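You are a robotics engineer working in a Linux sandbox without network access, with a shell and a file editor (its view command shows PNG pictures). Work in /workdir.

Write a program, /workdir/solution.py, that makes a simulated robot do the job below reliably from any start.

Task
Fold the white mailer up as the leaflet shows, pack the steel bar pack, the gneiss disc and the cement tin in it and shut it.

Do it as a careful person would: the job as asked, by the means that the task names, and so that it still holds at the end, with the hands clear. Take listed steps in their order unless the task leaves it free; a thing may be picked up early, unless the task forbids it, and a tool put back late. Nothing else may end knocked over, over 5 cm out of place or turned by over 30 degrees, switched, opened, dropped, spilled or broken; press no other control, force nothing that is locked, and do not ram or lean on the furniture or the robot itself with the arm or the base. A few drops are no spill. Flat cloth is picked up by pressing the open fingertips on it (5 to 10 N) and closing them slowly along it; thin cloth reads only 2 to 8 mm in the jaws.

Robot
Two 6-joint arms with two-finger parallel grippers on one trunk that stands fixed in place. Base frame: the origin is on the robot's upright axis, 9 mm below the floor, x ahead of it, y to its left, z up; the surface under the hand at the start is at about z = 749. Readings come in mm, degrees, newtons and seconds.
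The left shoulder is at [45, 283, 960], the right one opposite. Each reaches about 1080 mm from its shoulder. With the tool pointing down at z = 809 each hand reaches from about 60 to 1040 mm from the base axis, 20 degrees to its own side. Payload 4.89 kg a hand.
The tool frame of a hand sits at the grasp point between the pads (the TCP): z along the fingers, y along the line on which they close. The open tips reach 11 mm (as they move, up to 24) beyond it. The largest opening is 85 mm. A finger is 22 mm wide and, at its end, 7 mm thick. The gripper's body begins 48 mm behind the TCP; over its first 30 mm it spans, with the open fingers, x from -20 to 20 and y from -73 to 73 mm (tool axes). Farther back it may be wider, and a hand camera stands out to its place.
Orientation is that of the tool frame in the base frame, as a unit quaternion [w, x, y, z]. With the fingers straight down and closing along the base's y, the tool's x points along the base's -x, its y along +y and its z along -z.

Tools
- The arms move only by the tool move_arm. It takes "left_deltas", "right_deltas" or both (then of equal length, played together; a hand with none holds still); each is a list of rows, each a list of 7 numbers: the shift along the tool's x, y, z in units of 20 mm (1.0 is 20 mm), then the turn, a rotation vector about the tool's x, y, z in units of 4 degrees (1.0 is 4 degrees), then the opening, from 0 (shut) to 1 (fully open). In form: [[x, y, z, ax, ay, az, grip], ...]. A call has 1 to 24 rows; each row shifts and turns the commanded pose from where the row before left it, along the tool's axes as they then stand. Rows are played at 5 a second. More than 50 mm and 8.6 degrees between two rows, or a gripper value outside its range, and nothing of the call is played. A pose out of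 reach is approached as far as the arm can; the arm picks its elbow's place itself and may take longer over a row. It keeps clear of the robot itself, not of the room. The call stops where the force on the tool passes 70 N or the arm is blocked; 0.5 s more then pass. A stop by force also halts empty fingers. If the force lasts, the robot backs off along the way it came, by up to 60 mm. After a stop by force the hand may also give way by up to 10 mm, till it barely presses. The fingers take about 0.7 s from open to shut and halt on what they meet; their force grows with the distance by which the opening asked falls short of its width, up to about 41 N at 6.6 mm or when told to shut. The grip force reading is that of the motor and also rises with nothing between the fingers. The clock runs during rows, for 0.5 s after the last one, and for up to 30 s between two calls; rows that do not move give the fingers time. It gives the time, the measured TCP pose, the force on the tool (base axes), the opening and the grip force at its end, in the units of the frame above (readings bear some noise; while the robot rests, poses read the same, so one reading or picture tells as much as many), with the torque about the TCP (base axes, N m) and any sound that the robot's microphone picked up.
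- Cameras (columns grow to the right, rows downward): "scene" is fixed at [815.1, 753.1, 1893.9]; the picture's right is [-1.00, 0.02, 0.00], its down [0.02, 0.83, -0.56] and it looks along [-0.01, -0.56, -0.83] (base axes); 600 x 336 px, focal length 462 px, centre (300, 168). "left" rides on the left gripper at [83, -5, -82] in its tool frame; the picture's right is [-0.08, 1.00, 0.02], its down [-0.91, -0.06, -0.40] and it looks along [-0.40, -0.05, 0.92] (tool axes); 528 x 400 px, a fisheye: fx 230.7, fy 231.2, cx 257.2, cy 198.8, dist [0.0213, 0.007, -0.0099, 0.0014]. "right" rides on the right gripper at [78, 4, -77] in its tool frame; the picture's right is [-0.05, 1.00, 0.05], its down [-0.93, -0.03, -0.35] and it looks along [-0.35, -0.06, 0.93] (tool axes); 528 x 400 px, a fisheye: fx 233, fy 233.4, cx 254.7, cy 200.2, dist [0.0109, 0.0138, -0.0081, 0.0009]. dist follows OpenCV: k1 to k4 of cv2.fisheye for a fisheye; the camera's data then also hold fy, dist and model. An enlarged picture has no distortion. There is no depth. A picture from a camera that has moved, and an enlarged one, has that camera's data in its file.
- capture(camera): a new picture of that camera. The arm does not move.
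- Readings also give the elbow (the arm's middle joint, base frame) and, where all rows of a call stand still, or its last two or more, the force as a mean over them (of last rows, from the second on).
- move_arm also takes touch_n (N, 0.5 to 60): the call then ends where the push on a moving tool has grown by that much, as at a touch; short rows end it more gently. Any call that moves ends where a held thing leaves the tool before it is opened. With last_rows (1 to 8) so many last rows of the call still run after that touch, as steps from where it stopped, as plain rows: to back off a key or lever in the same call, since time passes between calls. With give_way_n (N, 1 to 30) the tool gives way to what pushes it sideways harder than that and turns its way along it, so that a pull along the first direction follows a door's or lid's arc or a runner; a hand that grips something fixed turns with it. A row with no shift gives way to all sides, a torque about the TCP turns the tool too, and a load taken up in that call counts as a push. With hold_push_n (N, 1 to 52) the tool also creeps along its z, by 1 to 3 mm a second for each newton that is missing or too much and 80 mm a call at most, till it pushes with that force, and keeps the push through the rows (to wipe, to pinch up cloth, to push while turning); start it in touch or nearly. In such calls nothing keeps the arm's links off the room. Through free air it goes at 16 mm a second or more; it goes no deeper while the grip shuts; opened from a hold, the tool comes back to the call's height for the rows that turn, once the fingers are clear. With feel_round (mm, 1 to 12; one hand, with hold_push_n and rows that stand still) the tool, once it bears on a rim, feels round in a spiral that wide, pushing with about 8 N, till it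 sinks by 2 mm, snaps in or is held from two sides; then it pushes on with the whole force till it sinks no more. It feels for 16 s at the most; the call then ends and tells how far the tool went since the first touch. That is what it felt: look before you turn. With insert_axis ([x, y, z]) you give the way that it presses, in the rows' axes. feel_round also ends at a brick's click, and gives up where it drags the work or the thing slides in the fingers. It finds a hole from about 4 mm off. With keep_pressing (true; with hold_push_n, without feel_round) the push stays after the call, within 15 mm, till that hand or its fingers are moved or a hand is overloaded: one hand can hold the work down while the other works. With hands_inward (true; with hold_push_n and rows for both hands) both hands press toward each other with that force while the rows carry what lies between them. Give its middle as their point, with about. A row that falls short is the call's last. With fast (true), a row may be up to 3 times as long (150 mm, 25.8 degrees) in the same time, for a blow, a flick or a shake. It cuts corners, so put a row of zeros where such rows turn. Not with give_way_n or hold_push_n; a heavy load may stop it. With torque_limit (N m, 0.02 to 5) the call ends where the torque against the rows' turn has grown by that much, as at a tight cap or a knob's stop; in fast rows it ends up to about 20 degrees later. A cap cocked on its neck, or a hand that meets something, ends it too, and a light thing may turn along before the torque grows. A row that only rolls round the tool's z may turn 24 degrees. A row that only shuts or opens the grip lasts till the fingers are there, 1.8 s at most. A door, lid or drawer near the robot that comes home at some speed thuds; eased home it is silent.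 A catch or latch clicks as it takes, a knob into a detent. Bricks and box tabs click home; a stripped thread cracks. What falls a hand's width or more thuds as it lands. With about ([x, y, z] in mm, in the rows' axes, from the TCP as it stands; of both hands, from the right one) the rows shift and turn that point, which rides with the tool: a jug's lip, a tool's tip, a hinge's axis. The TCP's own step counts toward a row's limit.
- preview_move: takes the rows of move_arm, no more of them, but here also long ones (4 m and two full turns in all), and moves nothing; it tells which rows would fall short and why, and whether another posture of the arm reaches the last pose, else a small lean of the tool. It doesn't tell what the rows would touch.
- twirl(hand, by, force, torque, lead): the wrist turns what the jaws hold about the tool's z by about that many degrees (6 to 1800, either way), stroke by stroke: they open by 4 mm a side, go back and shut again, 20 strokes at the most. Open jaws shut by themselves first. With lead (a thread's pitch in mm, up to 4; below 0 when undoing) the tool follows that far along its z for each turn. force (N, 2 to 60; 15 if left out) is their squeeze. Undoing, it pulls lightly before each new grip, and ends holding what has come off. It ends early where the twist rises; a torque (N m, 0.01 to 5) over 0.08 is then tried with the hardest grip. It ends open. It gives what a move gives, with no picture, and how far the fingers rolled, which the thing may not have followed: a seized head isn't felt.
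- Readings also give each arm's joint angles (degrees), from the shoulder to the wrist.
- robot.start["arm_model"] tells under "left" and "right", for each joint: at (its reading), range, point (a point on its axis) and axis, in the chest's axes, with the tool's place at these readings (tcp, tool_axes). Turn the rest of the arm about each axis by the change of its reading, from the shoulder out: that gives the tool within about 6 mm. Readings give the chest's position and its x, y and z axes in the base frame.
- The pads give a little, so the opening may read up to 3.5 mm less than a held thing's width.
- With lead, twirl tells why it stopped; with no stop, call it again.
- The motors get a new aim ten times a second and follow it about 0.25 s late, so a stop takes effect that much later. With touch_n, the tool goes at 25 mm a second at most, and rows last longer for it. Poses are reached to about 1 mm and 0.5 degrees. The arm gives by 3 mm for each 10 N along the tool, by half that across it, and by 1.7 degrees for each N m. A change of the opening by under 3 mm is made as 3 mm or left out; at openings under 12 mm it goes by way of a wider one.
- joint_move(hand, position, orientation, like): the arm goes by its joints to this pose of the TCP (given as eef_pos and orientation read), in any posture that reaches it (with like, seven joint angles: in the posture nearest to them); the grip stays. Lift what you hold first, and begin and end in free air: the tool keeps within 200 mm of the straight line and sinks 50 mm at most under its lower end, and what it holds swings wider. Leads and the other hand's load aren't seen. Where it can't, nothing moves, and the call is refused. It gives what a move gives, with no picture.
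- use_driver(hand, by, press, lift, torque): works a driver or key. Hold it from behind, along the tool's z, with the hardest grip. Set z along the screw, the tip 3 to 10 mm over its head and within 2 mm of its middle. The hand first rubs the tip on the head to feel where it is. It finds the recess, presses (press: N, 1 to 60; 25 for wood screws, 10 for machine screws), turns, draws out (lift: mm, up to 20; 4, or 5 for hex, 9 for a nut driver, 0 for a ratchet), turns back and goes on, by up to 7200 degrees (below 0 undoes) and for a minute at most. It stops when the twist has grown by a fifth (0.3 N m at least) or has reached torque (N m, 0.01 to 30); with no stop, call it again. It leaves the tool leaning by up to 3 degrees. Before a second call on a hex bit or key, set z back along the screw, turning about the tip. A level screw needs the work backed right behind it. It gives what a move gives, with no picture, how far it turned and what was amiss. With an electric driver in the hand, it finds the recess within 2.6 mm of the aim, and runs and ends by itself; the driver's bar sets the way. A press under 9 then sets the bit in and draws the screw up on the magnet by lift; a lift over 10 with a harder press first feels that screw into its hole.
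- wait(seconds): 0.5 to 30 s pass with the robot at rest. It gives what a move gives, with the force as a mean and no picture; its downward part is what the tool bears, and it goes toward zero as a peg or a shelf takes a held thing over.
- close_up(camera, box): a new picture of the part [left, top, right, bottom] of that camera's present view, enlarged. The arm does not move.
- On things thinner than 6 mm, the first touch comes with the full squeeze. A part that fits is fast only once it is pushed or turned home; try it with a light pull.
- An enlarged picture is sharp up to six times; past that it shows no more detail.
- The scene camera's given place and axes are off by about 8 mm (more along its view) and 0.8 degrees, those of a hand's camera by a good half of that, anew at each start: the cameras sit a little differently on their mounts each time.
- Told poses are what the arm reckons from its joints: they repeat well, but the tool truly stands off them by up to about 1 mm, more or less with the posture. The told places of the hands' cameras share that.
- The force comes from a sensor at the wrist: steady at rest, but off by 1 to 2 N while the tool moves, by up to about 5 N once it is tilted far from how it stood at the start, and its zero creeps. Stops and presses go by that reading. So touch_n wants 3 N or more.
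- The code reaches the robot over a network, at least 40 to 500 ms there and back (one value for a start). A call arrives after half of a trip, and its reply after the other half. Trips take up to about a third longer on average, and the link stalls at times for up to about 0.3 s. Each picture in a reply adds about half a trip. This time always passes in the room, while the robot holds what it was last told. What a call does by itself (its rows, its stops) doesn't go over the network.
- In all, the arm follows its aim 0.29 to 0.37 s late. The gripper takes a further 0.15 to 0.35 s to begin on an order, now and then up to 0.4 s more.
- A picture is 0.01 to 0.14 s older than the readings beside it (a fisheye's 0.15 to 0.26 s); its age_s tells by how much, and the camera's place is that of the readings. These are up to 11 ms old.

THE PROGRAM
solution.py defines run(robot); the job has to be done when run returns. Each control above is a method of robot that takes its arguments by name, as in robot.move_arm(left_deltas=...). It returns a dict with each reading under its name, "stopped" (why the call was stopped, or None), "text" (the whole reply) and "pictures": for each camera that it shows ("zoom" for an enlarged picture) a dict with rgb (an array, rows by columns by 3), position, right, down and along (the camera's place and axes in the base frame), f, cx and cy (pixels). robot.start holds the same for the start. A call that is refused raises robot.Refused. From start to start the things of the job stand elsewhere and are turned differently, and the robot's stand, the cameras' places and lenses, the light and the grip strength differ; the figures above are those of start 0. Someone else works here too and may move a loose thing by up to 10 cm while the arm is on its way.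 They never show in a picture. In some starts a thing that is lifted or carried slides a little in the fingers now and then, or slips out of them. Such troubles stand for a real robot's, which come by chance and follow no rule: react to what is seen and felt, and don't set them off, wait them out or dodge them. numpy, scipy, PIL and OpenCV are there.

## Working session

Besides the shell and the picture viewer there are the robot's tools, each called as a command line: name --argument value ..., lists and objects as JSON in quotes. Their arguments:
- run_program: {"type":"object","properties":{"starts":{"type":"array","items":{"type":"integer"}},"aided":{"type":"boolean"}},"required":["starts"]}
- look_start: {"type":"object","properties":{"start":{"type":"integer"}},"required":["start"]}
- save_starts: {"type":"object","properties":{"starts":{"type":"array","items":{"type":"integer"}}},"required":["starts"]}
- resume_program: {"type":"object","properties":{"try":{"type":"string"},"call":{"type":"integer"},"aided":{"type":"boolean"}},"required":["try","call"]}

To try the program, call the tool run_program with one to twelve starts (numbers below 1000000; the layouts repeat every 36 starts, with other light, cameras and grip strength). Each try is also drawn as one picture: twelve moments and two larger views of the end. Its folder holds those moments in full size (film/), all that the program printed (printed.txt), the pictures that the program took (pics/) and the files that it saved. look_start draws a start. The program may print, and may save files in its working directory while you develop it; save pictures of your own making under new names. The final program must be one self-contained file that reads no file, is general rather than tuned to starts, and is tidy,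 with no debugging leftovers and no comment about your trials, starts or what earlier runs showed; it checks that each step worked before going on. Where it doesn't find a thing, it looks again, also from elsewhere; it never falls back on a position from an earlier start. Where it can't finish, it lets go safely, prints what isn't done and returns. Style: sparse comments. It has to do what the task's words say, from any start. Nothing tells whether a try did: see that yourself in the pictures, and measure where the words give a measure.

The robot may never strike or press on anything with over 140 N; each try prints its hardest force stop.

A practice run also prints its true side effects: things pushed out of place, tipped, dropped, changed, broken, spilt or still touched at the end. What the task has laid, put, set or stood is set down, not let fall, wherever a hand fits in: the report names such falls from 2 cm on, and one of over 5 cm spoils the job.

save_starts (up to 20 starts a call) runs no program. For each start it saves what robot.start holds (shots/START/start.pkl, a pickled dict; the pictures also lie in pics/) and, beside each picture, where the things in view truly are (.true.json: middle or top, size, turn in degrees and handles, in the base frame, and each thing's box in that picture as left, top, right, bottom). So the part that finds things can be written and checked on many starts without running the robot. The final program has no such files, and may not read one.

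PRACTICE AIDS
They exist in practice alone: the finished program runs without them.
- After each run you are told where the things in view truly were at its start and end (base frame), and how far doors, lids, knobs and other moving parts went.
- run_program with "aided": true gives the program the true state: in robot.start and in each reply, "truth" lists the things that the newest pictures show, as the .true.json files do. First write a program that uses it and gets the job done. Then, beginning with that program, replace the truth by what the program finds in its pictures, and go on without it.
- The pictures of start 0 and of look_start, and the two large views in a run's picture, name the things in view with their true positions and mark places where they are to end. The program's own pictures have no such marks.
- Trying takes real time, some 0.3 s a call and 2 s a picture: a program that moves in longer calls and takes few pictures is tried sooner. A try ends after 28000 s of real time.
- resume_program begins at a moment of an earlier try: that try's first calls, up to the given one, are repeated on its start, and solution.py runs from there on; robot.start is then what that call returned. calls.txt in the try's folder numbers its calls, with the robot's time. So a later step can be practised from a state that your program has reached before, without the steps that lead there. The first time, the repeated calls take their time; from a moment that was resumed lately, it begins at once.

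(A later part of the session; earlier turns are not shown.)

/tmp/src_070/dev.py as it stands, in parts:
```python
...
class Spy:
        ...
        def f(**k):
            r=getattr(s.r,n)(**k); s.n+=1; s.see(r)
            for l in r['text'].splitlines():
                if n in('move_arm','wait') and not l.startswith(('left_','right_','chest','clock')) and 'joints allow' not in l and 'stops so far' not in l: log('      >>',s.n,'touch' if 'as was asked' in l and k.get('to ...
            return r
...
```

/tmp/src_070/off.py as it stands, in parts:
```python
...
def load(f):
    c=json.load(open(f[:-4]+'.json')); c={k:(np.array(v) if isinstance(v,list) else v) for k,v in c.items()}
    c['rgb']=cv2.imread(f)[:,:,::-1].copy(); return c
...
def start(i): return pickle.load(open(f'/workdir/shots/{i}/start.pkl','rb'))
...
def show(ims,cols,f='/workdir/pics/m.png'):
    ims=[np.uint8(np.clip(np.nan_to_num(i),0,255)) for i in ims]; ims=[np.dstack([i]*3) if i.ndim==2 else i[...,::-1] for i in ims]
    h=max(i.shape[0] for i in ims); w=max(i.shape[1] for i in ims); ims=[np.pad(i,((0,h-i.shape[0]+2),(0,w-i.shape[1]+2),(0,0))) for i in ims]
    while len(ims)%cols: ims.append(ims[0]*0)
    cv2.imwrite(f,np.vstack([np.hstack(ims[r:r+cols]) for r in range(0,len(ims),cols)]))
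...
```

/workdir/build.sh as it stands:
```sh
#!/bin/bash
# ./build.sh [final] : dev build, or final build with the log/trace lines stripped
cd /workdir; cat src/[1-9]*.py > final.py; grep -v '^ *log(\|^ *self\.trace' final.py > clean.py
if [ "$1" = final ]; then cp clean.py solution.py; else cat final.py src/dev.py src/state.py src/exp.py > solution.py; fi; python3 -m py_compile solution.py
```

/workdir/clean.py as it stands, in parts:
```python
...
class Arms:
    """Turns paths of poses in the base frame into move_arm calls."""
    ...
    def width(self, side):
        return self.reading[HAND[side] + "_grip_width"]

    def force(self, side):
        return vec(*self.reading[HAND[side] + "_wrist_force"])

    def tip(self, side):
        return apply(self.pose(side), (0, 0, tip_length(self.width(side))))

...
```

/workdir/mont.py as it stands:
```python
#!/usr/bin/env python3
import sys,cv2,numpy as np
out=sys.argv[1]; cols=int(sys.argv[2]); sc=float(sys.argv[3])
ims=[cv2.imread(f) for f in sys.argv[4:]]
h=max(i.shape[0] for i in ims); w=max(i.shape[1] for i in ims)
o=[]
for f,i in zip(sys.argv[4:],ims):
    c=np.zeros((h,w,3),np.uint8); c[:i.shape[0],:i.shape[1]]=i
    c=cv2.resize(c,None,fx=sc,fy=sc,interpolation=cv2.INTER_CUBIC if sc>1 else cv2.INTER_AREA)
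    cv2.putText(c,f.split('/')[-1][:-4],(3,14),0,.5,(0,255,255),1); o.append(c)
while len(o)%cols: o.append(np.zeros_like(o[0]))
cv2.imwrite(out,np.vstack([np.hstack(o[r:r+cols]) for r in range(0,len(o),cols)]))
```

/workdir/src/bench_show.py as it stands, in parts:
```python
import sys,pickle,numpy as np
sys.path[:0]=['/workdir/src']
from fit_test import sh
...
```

View /workdir/pics/m.png

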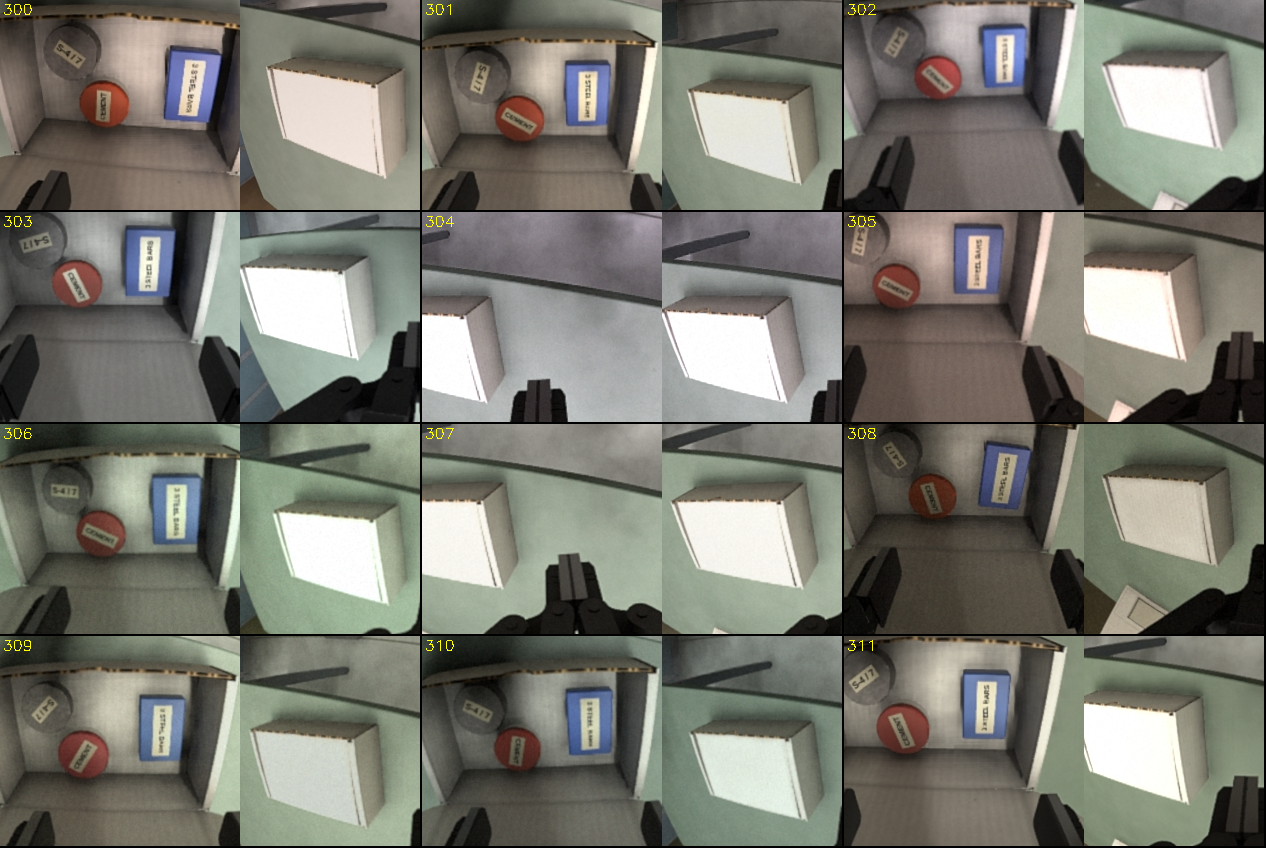

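View /workdir/runs/071_start304/film.png

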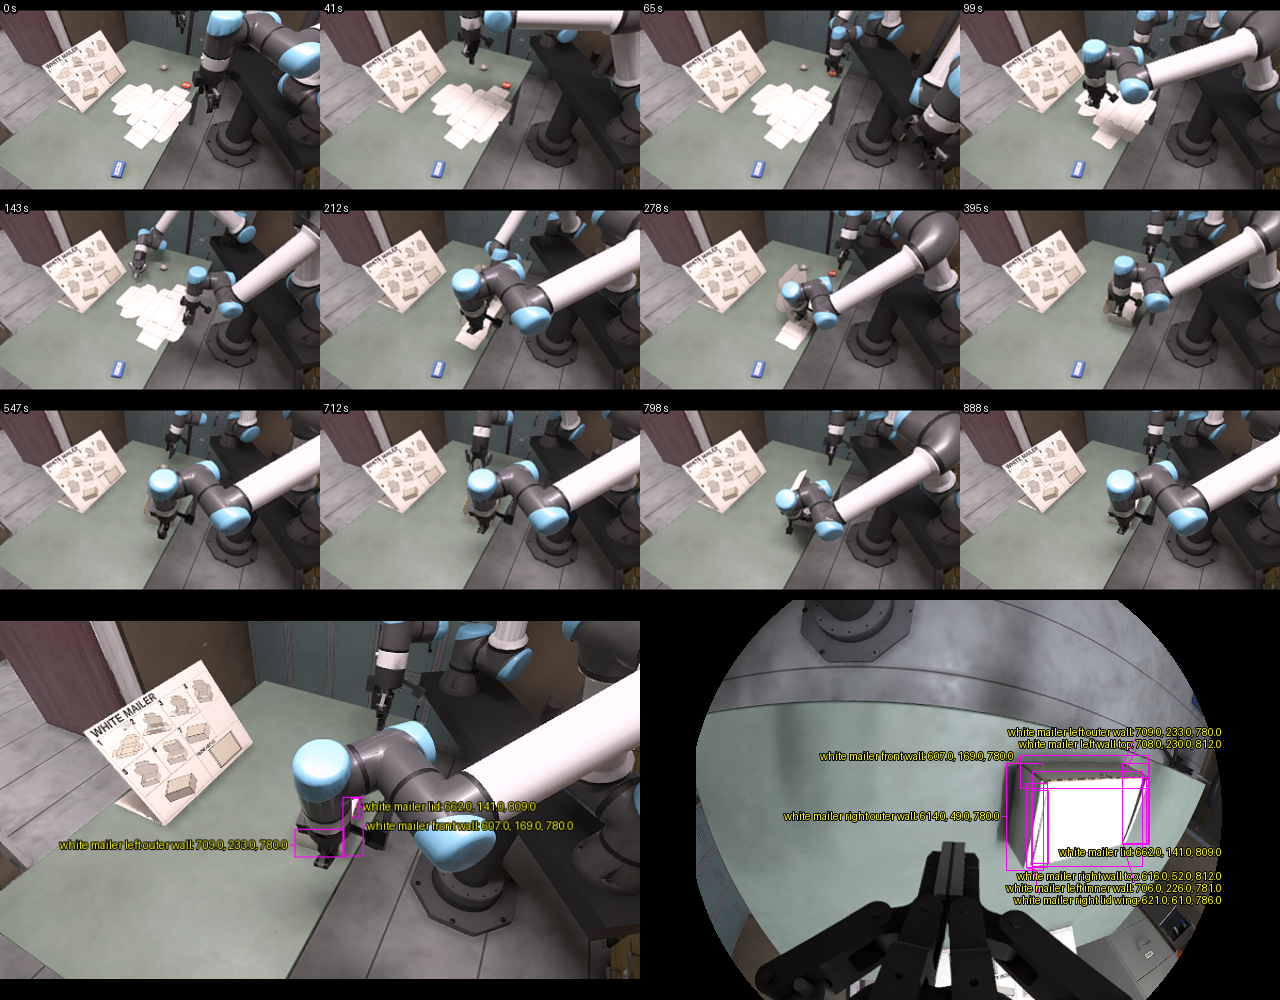

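```bash
cd /workdir && cat > inside.py <<'E'
"""python3 inside.py RUN [starts] : montage of the last look into the tray (left camera) and of the end, for each start"""
import sys,glob,os; sys.path[:0]=['/workdir/src']
from off import *
ims=[]
for d in sorted(glob.glob(f'/workdir/runs/{sys.argv[1]}_start*')):
    if sys.argv[2:] and d.split('start')[1] not in sys.argv[2:]: continue
    P=sorted(glob.glob(d+'/pics/*.png')); P=[p for p in P if 'left' in p or 'right' in p]
    solo=[p for p in P[-40:] if 'left' in p and abs(load(p)['right'][2])<0.13]
    a=cv2.resize(load(solo[-1])['rgb'][55:300,100:380],(240,210)); b=load(P[-1])['rgb'][95:305,70:250]
    im=np.hstack([a,b]); cv2.putText(im,d.split('start')[1],(2,14),0,.5,(255,255,0),1); ims.append(im)
show(ims,3)
E
python3 inside.py 071 304 307 305
cat > src/exp.py <<'E'
def run(robot):
    print(robot.start['stopped'])
E
./build.sh
```

```text
(no output)
```

View /workdir/pics/m.png

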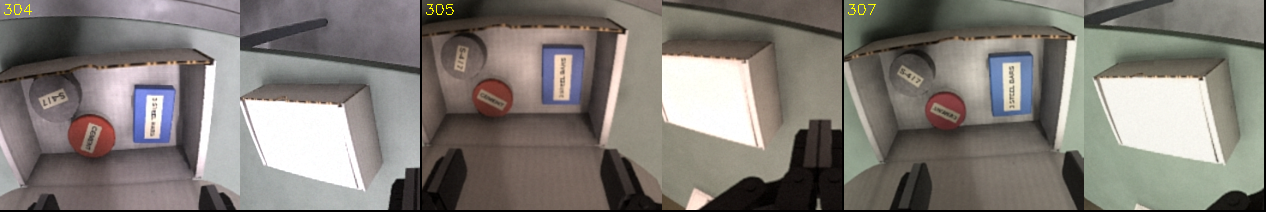

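```bash
cd /workdir && for d in runs/071_start*; do echo -n "${d#*start} "; awk '{c=substr($4,1,1); printf "%s", c}' $d/calls.txt | sed 's/wcc/|/g; s/wc/:/g' | python3 -c "
import sys,re; print(re.sub('m+',lambda m:str(len(m.group())),sys.stdin.read()))"; done; for d in runs/071_start*; do awk 'NR>=16&&NR<=19{printf "%.1f ", $2-p} {p=$2} END{print ""}' $d/calls.txt; done
```

```text
300 |1|1|1|5:10:10|5|1|5|2:11|1|7w4|4w4|4w3w4|4w3w4|27|27|7:11:10:1|1:11:10:1|1:11:1|5w4|5w4|6w7|6w4|13w4|
301 |1|1|1|5:9|1:10|5|1|1|7w4|4w4|4w3w4|4w3w4|26|27|7:12:10:1|1:11:10:1|1:11:1|5w4|5w4|6w6|6w5|13w4|
302 |1|1|1|5:10:10|5|1|7|1|5|1|5|1|1|7w4|4w4|4w3w4|4w3w4|26|26|7:11:10:1|1:12:10:1|1:12:1|5w4|5w4|6w7|6w4|13w4|
303 |1|1|1|4:10:10|5|1|7|1|1|1|5|1|1|7w4|4w4|4w3w4|4w3w4|27|26|7:11:10:1|1:11:10:10:1|1:11:1|5w4|5w4|6w6|6w4|13w5|
304 |1|1|1|5:10|5|1|1|1|5|1|1|7w4|4w4|4w3w4|4w3w4|26|27|7:11:10:1|1:6|1:11:10:1|1:11:1|5w4|5w4|6w6|6w5|13w4|
305 |1|1|1|4:10:10|5|1|5|2:11|1|1|5|1|1|7w4|4w4|4w3w4|4w3w4|26|27|7:9|1:11:10:1|1:11:10:1|1:6:1:11:1|5w4|5w4|6w6|6w5|13w5|
306 |1|1|1|5:10|5|1|5|1|1|7w4|4w4|4w3w4|4w3w4|27|27|7:11:10:1|1:11:10:1|1:11:1|5w4|5w4|6w7|6w4|13w4|
307 |1|1|1|5:10:10|5|1|5|1|1|1|5|1|1|7w4|4w4|4w3w4|4w3w4|27|27|7:11:10:1|1:11:10:1|1:11:1|5w4|5w4|6w7|6w5|13w5|
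308 |1|1|1|4:10:10|5|1|5|1|5|1:10|1|7w4|4w4|4w3w4|4w3w4|27|27|7:11:10:1|1:11:10:1|1:11:1|5w4|5w4|6w7|6w4|13w5|
309 |1|1|1|5:10:10|5|1|6|1|5|1|1|7w4|4w4|4w3w4|4w3w4|25|26|7:11:10:1|1:11:10:1|1:11:1|5w4|5w4|6w6|6w4|13w4|
310 |1|1|1|4:10:10|5|1|5|1|1|7w4|4w4|4w3w4|4w3w4|27|27|7:11:10:1|1:11:10:1|1:11:1|5w4|5w4|6w6|6w5|13w5|
311 |1|1|1|5:10:10|5|1|5|1|1|7w4|4w4|4w3w4|4w3w4|27|27|7:11:10:1|1:11:10:1|1:11:1|5w4|5w4|6w7|6w5|13w5|
7.5 5.8 3.0 2.8 
7.2 5.6 1.6 2.4 
7.2 5.8 1.8 2.8 
6.8 5.7 2.7 3.7 
7.2 5.8 2.9 2.8 
7.5 5.6 2.6 6.0 
7.2 5.6 1.5 2.4 
7.2 5.8 1.6 2.8 
6.8 5.4 2.5 5.3 
7.0 5.6 2.2 2.7 
7.2 5.2 2.6 4.3 
7.0 5.6 1.6 2.4 
```

resume_program --try "071_start304" --call 18

```text
start 304: the program ran to its end; ended at 38 s after 0 calls; force stops 0; side effects: none; picture: runs/072_start304/film.png
truly, at the start (base frame, mm): white mailer middle [691.0, 150.0, 749.0], turned -134.0 degrees; steel bar pack middle [917.0, 438.0, 755.0], turned 73.0 degrees; white mailer inside top [694.0, 147.0, 750.0], turned -134.0 degrees; gneiss disc middle [605.0, -244.0, 756.0], turned -90.0 degrees; cement tin middle [499.0, -34.0, 757.0], turned -27.0 degrees; white mailer left front ear middle [712.0, 305.0, 749.0], turned to -0.0 degrees (shut 90.0, open 0.0); white mailer front wall middle [624.0, 214.0, 749.0], turned to 0.0 degrees (shut 90.0, open 0.0); white mailer right inner wall middle [550.0, 2.0, 749.0], turned to 0.0 degrees (shut 90.0, open 0.0); white mailer right wall top middle [573.0, 27.0, 749.0], turned to 0.0 degrees (shut 90.0, open 0.0); white mailer right back ear middle [669.0, -6.0, 749.0], turned to 0.0 degrees (shut 90.0, open 0.0); white mailer right outer wall middle [597.0, 52.0, 749.0], turned to 0.0 degrees (shut 90.0,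 open 0.0); white mailer right lid wing middle [745.0, -62.0, 749.0], turned to 0.0 degrees (shut 90.0, open 0.0); white mailer left outer wall middle [784.0, 248.0, 749.0], turned to 0.0 degrees (shut 90.0, open 0.0); white mailer left wall top middle [808.0, 273.0, 749.0], turned to 0.0 degrees (shut 90.0, open 0.0); white mailer right front ear middle [536.0, 121.0, 749.0], turned to -0.0 degrees (shut 90.0, open 0.0); white mailer left inner wall middle [832.0, 298.0, 749.0], turned to 0.0 degrees (shut 90.0, open 0.0)
truly, at the end (base frame, mm): white mailer middle [691.0, 150.0, 749.0], turned -134.0 degrees; steel bar pack middle [917.0, 438.0, 755.0], turned 73.0 degrees; white mailer inside top [694.0, 147.0, 750.0], turned -134.0 degrees; gneiss disc middle [605.0, -244.0, 756.0], turned -90.0 degrees; cement tin middle [499.0, -34.0, 757.0], turned -27.0 degrees; white mailer right inner wall middle [550.0, 2.0, 749.0], turned to 0.0 degrees (shut 90.0, open 0.0); white mailer right wall top middle [573.0, 27.0, 749.0], turned to 0.0 degrees (shut 90.0, open 0.0); white mailer right back ear middle [669.0, -6.0, 749.0], turned to 0.0 degrees (shut 90.0, open 0.0); white mailer right outer wall middle [597.0, 52.0, 749.0], turned to 0.0 degrees (shut 90.0, open 0.0); white mailer right lid wing middle [745.0, -62.0, 749.0], turned to 0.0 degrees (shut 90.0, open 0.0); white mailer back wall middle [758.0, 86.0, 749.0], turned to -0.0 degrees (shut 90.0, open 0.0); white mailer right front ear middle [536.0, 121.0, 749.0], turned to -0.0 degrees (shut 90.0, open 0.0); white mailer lid middle [824.0, 23.0, 749.0], turned to -0.0 degrees (shut 90.0, open 0.0); white mailer left back ear middle [845.0, 179.0, 749.0], turned to 0.0 degrees (shut 90.0, open 0.0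); white mailer front wall middle [624.0, 214.0, 749.0], turned to 0.0 degrees (shut 90.0, open 0.0); white mailer left outer wall middle [784.0, 248.0, 749.0], turned to 0.0 degrees (shut 90.0, open 0.0)
truly, parts that move: white mailer left front ear turns from 90 (shut) to 0 (open) degrees: -0 at the start, -0 to -0 on the way, -0 at the end; white mailer front wall turns from 90 (shut) to 0 (open) degrees: 0 at the start, 0 to 0 on the way, 0 at the end; white mailer right inner wall turns from 90 (shut) to 0 (open) degrees: 0 at the start, 0 to 0 on the way, 0 at the end; white mailer right wall top turns from 90 (shut) to 0 (open) degrees: 0 at the start, 0 to 0 on the way, 0 at the end; white mailer right back ear turns from 90 (shut) to 0 (open) degrees: 0 at the start, 0 to 0 on the way, 0 at the end; white mailer right outer wall turns from 90 (shut) to 0 (open) degrees: 0 at the start, 0 to 0 on the way, 0 at the end; white mailer right lid wing turns from 90 (shut) to 0 (open) degrees: 0 at the start, 0 to 0 on the way, 0 at the end; white mailer left outer wall turns from 90 (shut) to 0 (open) degrees: 0 at the start, 0 to 0 on the way, 0 at the end
stopped in row 10 (right hand): the force on the tool changed by as much as was asked; the commanded pose now lies on the row's line, as far along as the tool got
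```

```bash
cd /workdir && sed -n 225,262p runs/071_start304/calls.txt | awk '{printf "%s:%s:%s ", $1,$2,substr($4,1,4)}'; echo; ls runs/071_start304/pics | grep png | tr '\n' ' '; echo; sed -n 236,262p runs/071_start305/calls.txt | awk '{printf "%s:%s:%s ", $1,$2,substr($4,1,4)}'; ls runs/071_start304/film
```

```text
225:540.7:wait 226:541.1:capt 227:541.6:capt 228:545.8:move 229:547.3:wait 230:547.7:capt 231:550.4:move 232:552.6:move 233:554.3:move 234:556.5:move 235:558.8:move 236:561.0:move 237:562.3:wait 238:562.7:capt 239:563.2:capt 240:565.8:move 241:567.1:wait 242:567.4:capt 243:570.2:move 244:572.4:move 245:575.0:move 246:576.4:move 247:580.1:move 248:582.1:move 249:584.5:move 250:586.2:move 251:587.7:move 252:590.3:move 253:592.8:move 254:594.1:wait 255:594.5:capt 256:600.1:move 257:602.1:move 258:604.6:move 259:607.0:move 260:609.0:move 261:610.6:move 262:612.1:move 
000_left.png 000_right.png 000_scene.png 002_right.png 003_left.png 007_right.png 008_left.png 012_right.png 013_left.png 017_right.png 018_left.png 029_right.png 045_right.png 046_left.png 055_right.png 056_left.png 061_right.png 062_left.png 066_right.png 067_left.png 071_right.png 072_left.png 081_right.png 082_left.png 086_right.png 087_left.png 091_right.png 092_left.png 110_right.png 111_left.png 125_right.png 126_left.png 144_right.png 145_left.png 163_right.png 164_left.png 195_right.png 196_left.png 228_right.png 229_left.png 239_left.png 253_left.png 266_left.png 269_right.png 270_left.png 274_right.png 282_right.png 283_left.png 286_right.png 300_left.png 313_left.png 316_right.png 317_left.png 320_right.png 334_left.png 337_right.png 338_left.png 351_right.png 352_left.png 365_right.png 366_left.png 382_right.png 383_left.png 398_right.png 399_left.png 420_right.png 422_left.png 
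236:531.2:move 237:533.4:move 238:535.8:move 239:537.2:move 240:539.5:move 241:540.8:move 242:542.9:move 243:545.1:move 244:547.1:move 245:548.4:wait 246:548.8:capt 247:549.3:capt 248:551.7:move 249:553.0:wait 250:553.3:capt 251:556.0:move 252:558.1:move 253:560.5:move 254:561.8:move 255:565.4:move 256:567.5:move 257:569.6:move 258:571.5:move 259:572.9:move 260:575.6:move 261:577.9:move 262:579.3:wait 00_0s.png
01_41s.png
02_65s.png
03_99s.png
04_143s.png
05_212s.png
06_278s.png
07_395s.png
08_547s.png
09_712s.png
10_798s.png
11_888s.png
```

```bash
cd /workdir && P=runs/071_start304/pics; Q=runs/071_start305/pics; ls $Q | grep png | tail -36 | tr '\n' ' '; ./mont.py pics/m.png 3 0.7 $P/274_right.png $P/282_right.png $P/286_right.png
```

```text
185_left.png 202_right.png 203_left.png 234_right.png 235_left.png 266_right.png 267_left.png 277_right.png 289_right.png 290_left.png 293_right.png 307_left.png 320_left.png 323_right.png 324_left.png 327_right.png 341_left.png 354_left.png 357_right.png 358_left.png 361_left.png 369_left.png 372_left.png 386_left.png 389_right.png 390_left.png 403_right.png 404_left.png 417_right.png 418_left.png 434_right.png 435_left.png 450_right.png 451_left.png 473_right.png 474_left.png 
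```

View /workdir/pics/m.png

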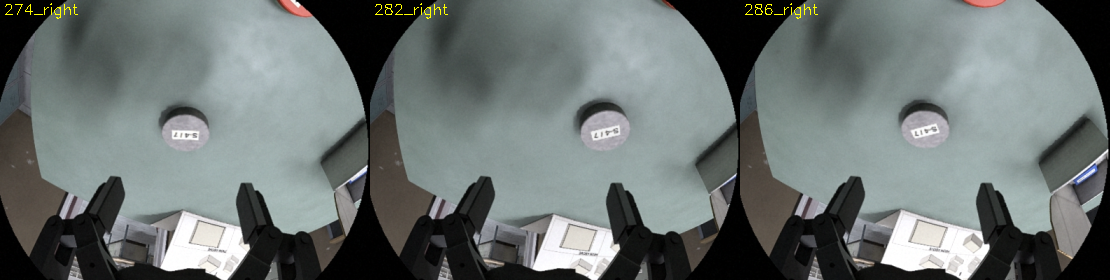

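resume_program --try "071_start304" --call 233

```text
start 304: the program ran to its end; ended at 554 s after 0 calls; force stops 0; side effects: none; picture: runs/073_start304/film.png
truly, at the start (base frame, mm): white mailer middle [691.0, 150.0, 749.0], turned -134.0 degrees; steel bar pack middle [917.0, 438.0, 755.0], turned 73.0 degrees; white mailer inside top [694.0, 147.0, 750.0], turned -134.0 degrees; gneiss disc middle [605.0, -244.0, 756.0], turned -90.0 degrees; cement tin middle [499.0, -34.0, 757.0], turned -27.0 degrees; white mailer left front ear middle [712.0, 305.0, 749.0], turned to -0.0 degrees (shut 90.0, open 0.0); white mailer front wall middle [624.0, 214.0, 749.0], turned to 0.0 degrees (shut 90.0, open 0.0); white mailer right inner wall middle [550.0, 2.0, 749.0], turned to 0.0 degrees (shut 90.0, open 0.0); white mailer right wall top middle [573.0, 27.0, 749.0], turned to 0.0 degrees (shut 90.0, open 0.0); white mailer right back ear middle [669.0, -6.0, 749.0], turned to 0.0 degrees (shut 90.0, open 0.0); white mailer right outer wall middle [597.0, 52.0, 749.0], turned to 0.0 degrees (shut 90.0, open 0.0); white mailer right lid wing middle [745.0, -62.0, 749.0], turned to 0.0 degrees (shut 90.0, open 0.0); white mailer left outer wall middle [784.0, 248.0, 749.0], turned to 0.0 degrees (shut 90.0, open 0.0); white mailer left wall top middle [808.0, 273.0, 749.0], turned to 0.0 degrees (shut 90.0, open 0.0); white mailer right front ear middle [536.0, 121.0, 749.0], turned to -0.0 degrees (shut 90.0, open 0.0); white mailer left inner wall middle [832.0, 298.0, 749.0], turned to 0.0 degrees (shut 90.0, open 0.0)
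truly, at the end (base frame, mm): white mailer middle [660.0, 140.0, 749.0], turned -116.0 degrees; steel bar pack middle [694.0, 186.0, 758.0], turned -32.0 degrees; white mailer inside top [664.0, 139.0, 750.0], turned -116.0 degrees; gneiss disc middle [594.0, -177.0, 756.0], turned -91.0 degrees; cement tin middle [429.0, -144.0, 757.0], turned -26.0 degrees; white mailer left lid wing middle [766.0, 217.0, 873.0], turned to 0.0 degrees (shut 90.0, open 0.0); white mailer left wall top middle [704.0, 230.0, 812.0], turned to 90.6 degrees (shut 90.0, open 0.0); white mailer left front ear middle [674.0, 245.0, 779.0], turned to 89.5 degrees (shut 90.0, open 0.0); white mailer left outer wall middle [706.0, 233.0, 780.0], turned to 89.6 degrees (shut 90.0, open 0.0); white mailer left inner wall middle [703.0, 227.0, 781.0], turned to 88.8 degrees (shut 90.0, open 0.0); white mailer left back ear middle [735.0, 215.0, 779.0], turned to 89.5 degrees (shut 90.0, open 0.0); white mailer tuck flap middle [714.0, 114.0, 959.0], turned to -0.3 degrees (shut 90.0, open 0.0); white mailer lid middle [715.0, 114.0, 872.0], turned to 0.5 degrees (shut 90.0, open 0.0); white mailer front wall middle [605.0, 167.0, 780.0], turned to 90.2 degrees (shut 90.0, open 0.0); white mailer right lid wing middle [664.0, 10.0, 873.0], turned to 0.0 degrees (shut 90.0, open 0.0); white mailer right back ear middle [647.0, 35.0, 779.0], turned to 89.5 degrees (shut 90.0, open 0.0)
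truly, parts that move: white mailer left front ear turns from 90 (shut) to 0 (open) degrees: -0 at the start, -27.9 to 166 on the way, 89.5 at the end; white mailer front wall turns from 90 (shut) to 0 (open) degrees: 0 at the start, -4.3 to 146.9 on the way, 90.2 at the end; white mailer right inner wall turns from 90 (shut) to 0 (open) degrees: 0 at the start, 0 to 119.8 on the way, 88.8 at the end; white mailer right wall top turns from 90 (shut) to 0 (open) degrees: 0 at the start, 0 to 99.1 on the way, 90.6 at the end; white mailer right back ear turns from 90 (shut) to 0 (open) degrees: 0 at the start, -14.6 to 156.8 on the way, 89.5 at the end; white mailer right outer wall turns from 90 (shut) to 0 (open) degrees: 0 at the start, 0 to 90.4 on the way, 89.6 at the end; white mailer right lid wing turns from 90 (shut) to 0 (open) degrees: 0 at the start, 0 to 0 on the way, 0 at the end; white mailer left outer wall turns from 90 (shut) to 0 (open) degrees: 0 at the start, 0 to 90.5 on the way, 89.6 at the end
None
```

```bash
cd /workdir && cat > src/exp.py <<'E'
def run(robot):
    a=Arms(robot)
    print(a.width(1),a.force(1),a.tip(1))
    r=robot.move_arm(right_deltas=[[0,0,0,0,0,0,1]])
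    print(r['stopped'],r['right_grip_width'],r['right_wrist_force'])
E
./build.sh
```

```text
(no output)
```

resume_program --try "071_start304" --call 233

```text
start 304: the program ran to its end; ended at 556 s after 1 calls; force stops 0; side effects: the hand isn't clear of sp disc; picture: runs/074_start304/film.png
truly, at the start (base frame, mm): white mailer middle [691.0, 150.0, 749.0], turned -134.0 degrees; steel bar pack middle [917.0, 438.0, 755.0], turned 73.0 degrees; white mailer inside top [694.0, 147.0, 750.0], turned -134.0 degrees; gneiss disc middle [605.0, -244.0, 756.0], turned -90.0 degrees; cement tin middle [499.0, -34.0, 757.0], turned -27.0 degrees; white mailer left front ear middle [712.0, 305.0, 749.0], turned to -0.0 degrees (shut 90.0, open 0.0); white mailer front wall middle [624.0, 214.0, 749.0], turned to 0.0 degrees (shut 90.0, open 0.0); white mailer right inner wall middle [550.0, 2.0, 749.0], turned to 0.0 degrees (shut 90.0, open 0.0); white mailer right wall top middle [573.0, 27.0, 749.0], turned to 0.0 degrees (shut 90.0, open 0.0); white mailer right back ear middle [669.0, -6.0, 749.0], turned to 0.0 degrees (shut 90.0, open 0.0); white mailer right outer wall middle [597.0, 52.0, 749.0], turned to 0.0 degrees (shut 90.0, open 0.0); white mailer right lid wing middle [745.0, -62.0, 749.0], turned to 0.0 degrees (shut 90.0, open 0.0); white mailer left outer wall middle [784.0, 248.0, 749.0], turned to 0.0 degrees (shut 90.0, open 0.0); white mailer left wall top middle [808.0, 273.0, 749.0], turned to 0.0 degrees (shut 90.0, open 0.0); white mailer right front ear middle [536.0, 121.0, 749.0], turned to -0.0 degrees (shut 90.0, open 0.0); white mailer left inner wall middle [832.0, 298.0, 749.0], turned to 0.0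 degrees (shut 90.0, open 0.0)
truly, at the end (base frame, mm): white mailer middle [660.0, 140.0, 749.0], turned -116.0 degrees; steel bar pack middle [694.0, 186.0, 758.0], turned -32.0 degrees; white mailer inside top [664.0, 139.0, 750.0], turned -116.0 degrees; gneiss disc middle [591.0, -165.0, 756.0], turned -89.0 degrees; cement tin middle [429.0, -144.0, 757.0], turned -26.0 degrees; white mailer left lid wing middle [766.0, 217.0, 873.0], turned to 0.0 degrees (shut 90.0, open 0.0); white mailer left wall top middle [704.0, 230.0, 812.0], turned to 90.6 degrees (shut 90.0, open 0.0); white mailer left outer wall middle [706.0, 233.0, 780.0], turned to 89.6 degrees (shut 90.0, open 0.0); white mailer tuck flap middle [714.0, 114.0, 959.0], turned to -0.3 degrees (shut 90.0, open 0.0); white mailer lid middle [715.0, 114.0, 872.0], turned to 0.5 degrees (shut 90.0, open 0.0); white mailer front wall middle [605.0, 167.0, 780.0], turned to 90.2 degrees (shut 90.0, open 0.0); white mailer right lid wing middle [664.0, 10.0, 873.0], turned to 0.0 degrees (shut 90.0, open 0.0); white mailer right outer wall middle [615.0, 47.0, 780.0], turned to 89.6 degrees (shut 90.0, open 0.0); white mailer right wall top middle [616.0, 50.0, 812.0], turned to 90.6 degrees (shut 90.0, open 0.0); white mailer right inner wall middle [618.0, 54.0, 781.0], turned to 88.8 degrees (shut 90.0, open 0.0); white mailer back wall middle [716.0, 113.0, 780.0], turned to 90.0 degrees (shut 90.0, open 0.0)
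truly, parts that move: white mailer left front ear turns from 90 (shut) to 0 (open) degrees: -0 at the start, -0 to -0 on the way, -0 at the end; white mailer front wall turns from 90 (shut) to 0 (open) degrees: 0 at the start, 0 to 90.2 on the way, 90.2 at the end; white mailer right inner wall turns from 90 (shut) to 0 (open) degrees: 0 at the start, 0 to 88.8 on the way, 88.8 at the end; white mailer right wall top turns from 90 (shut) to 0 (open) degrees: 0 at the start, 0 to 90.6 on the way, 90.6 at the end; white mailer right back ear turns from 90 (shut) to 0 (open) degrees: 0 at the start, 0 to 0 on the way, 0 at the end; white mailer right outer wall turns from 90 (shut) to 0 (open) degrees: 0 at the start, 0 to 89.6 on the way, 89.6 at the end; white mailer right lid wing turns from 90 (shut) to 0 (open) degrees: 0 at the start, 0 to 0 on the way, 0 at the end; white mailer left outer wall turns from 90 (shut) to 0 (open) degrees: 0 at the start, 0 to 89.6 on the way, 89.6 at the end
0.0 [ 0.1 -0.2  1.4] [ 612.8 -244.4  750. ]
None 85.1 [0.2, 0.3, -0.1]
```

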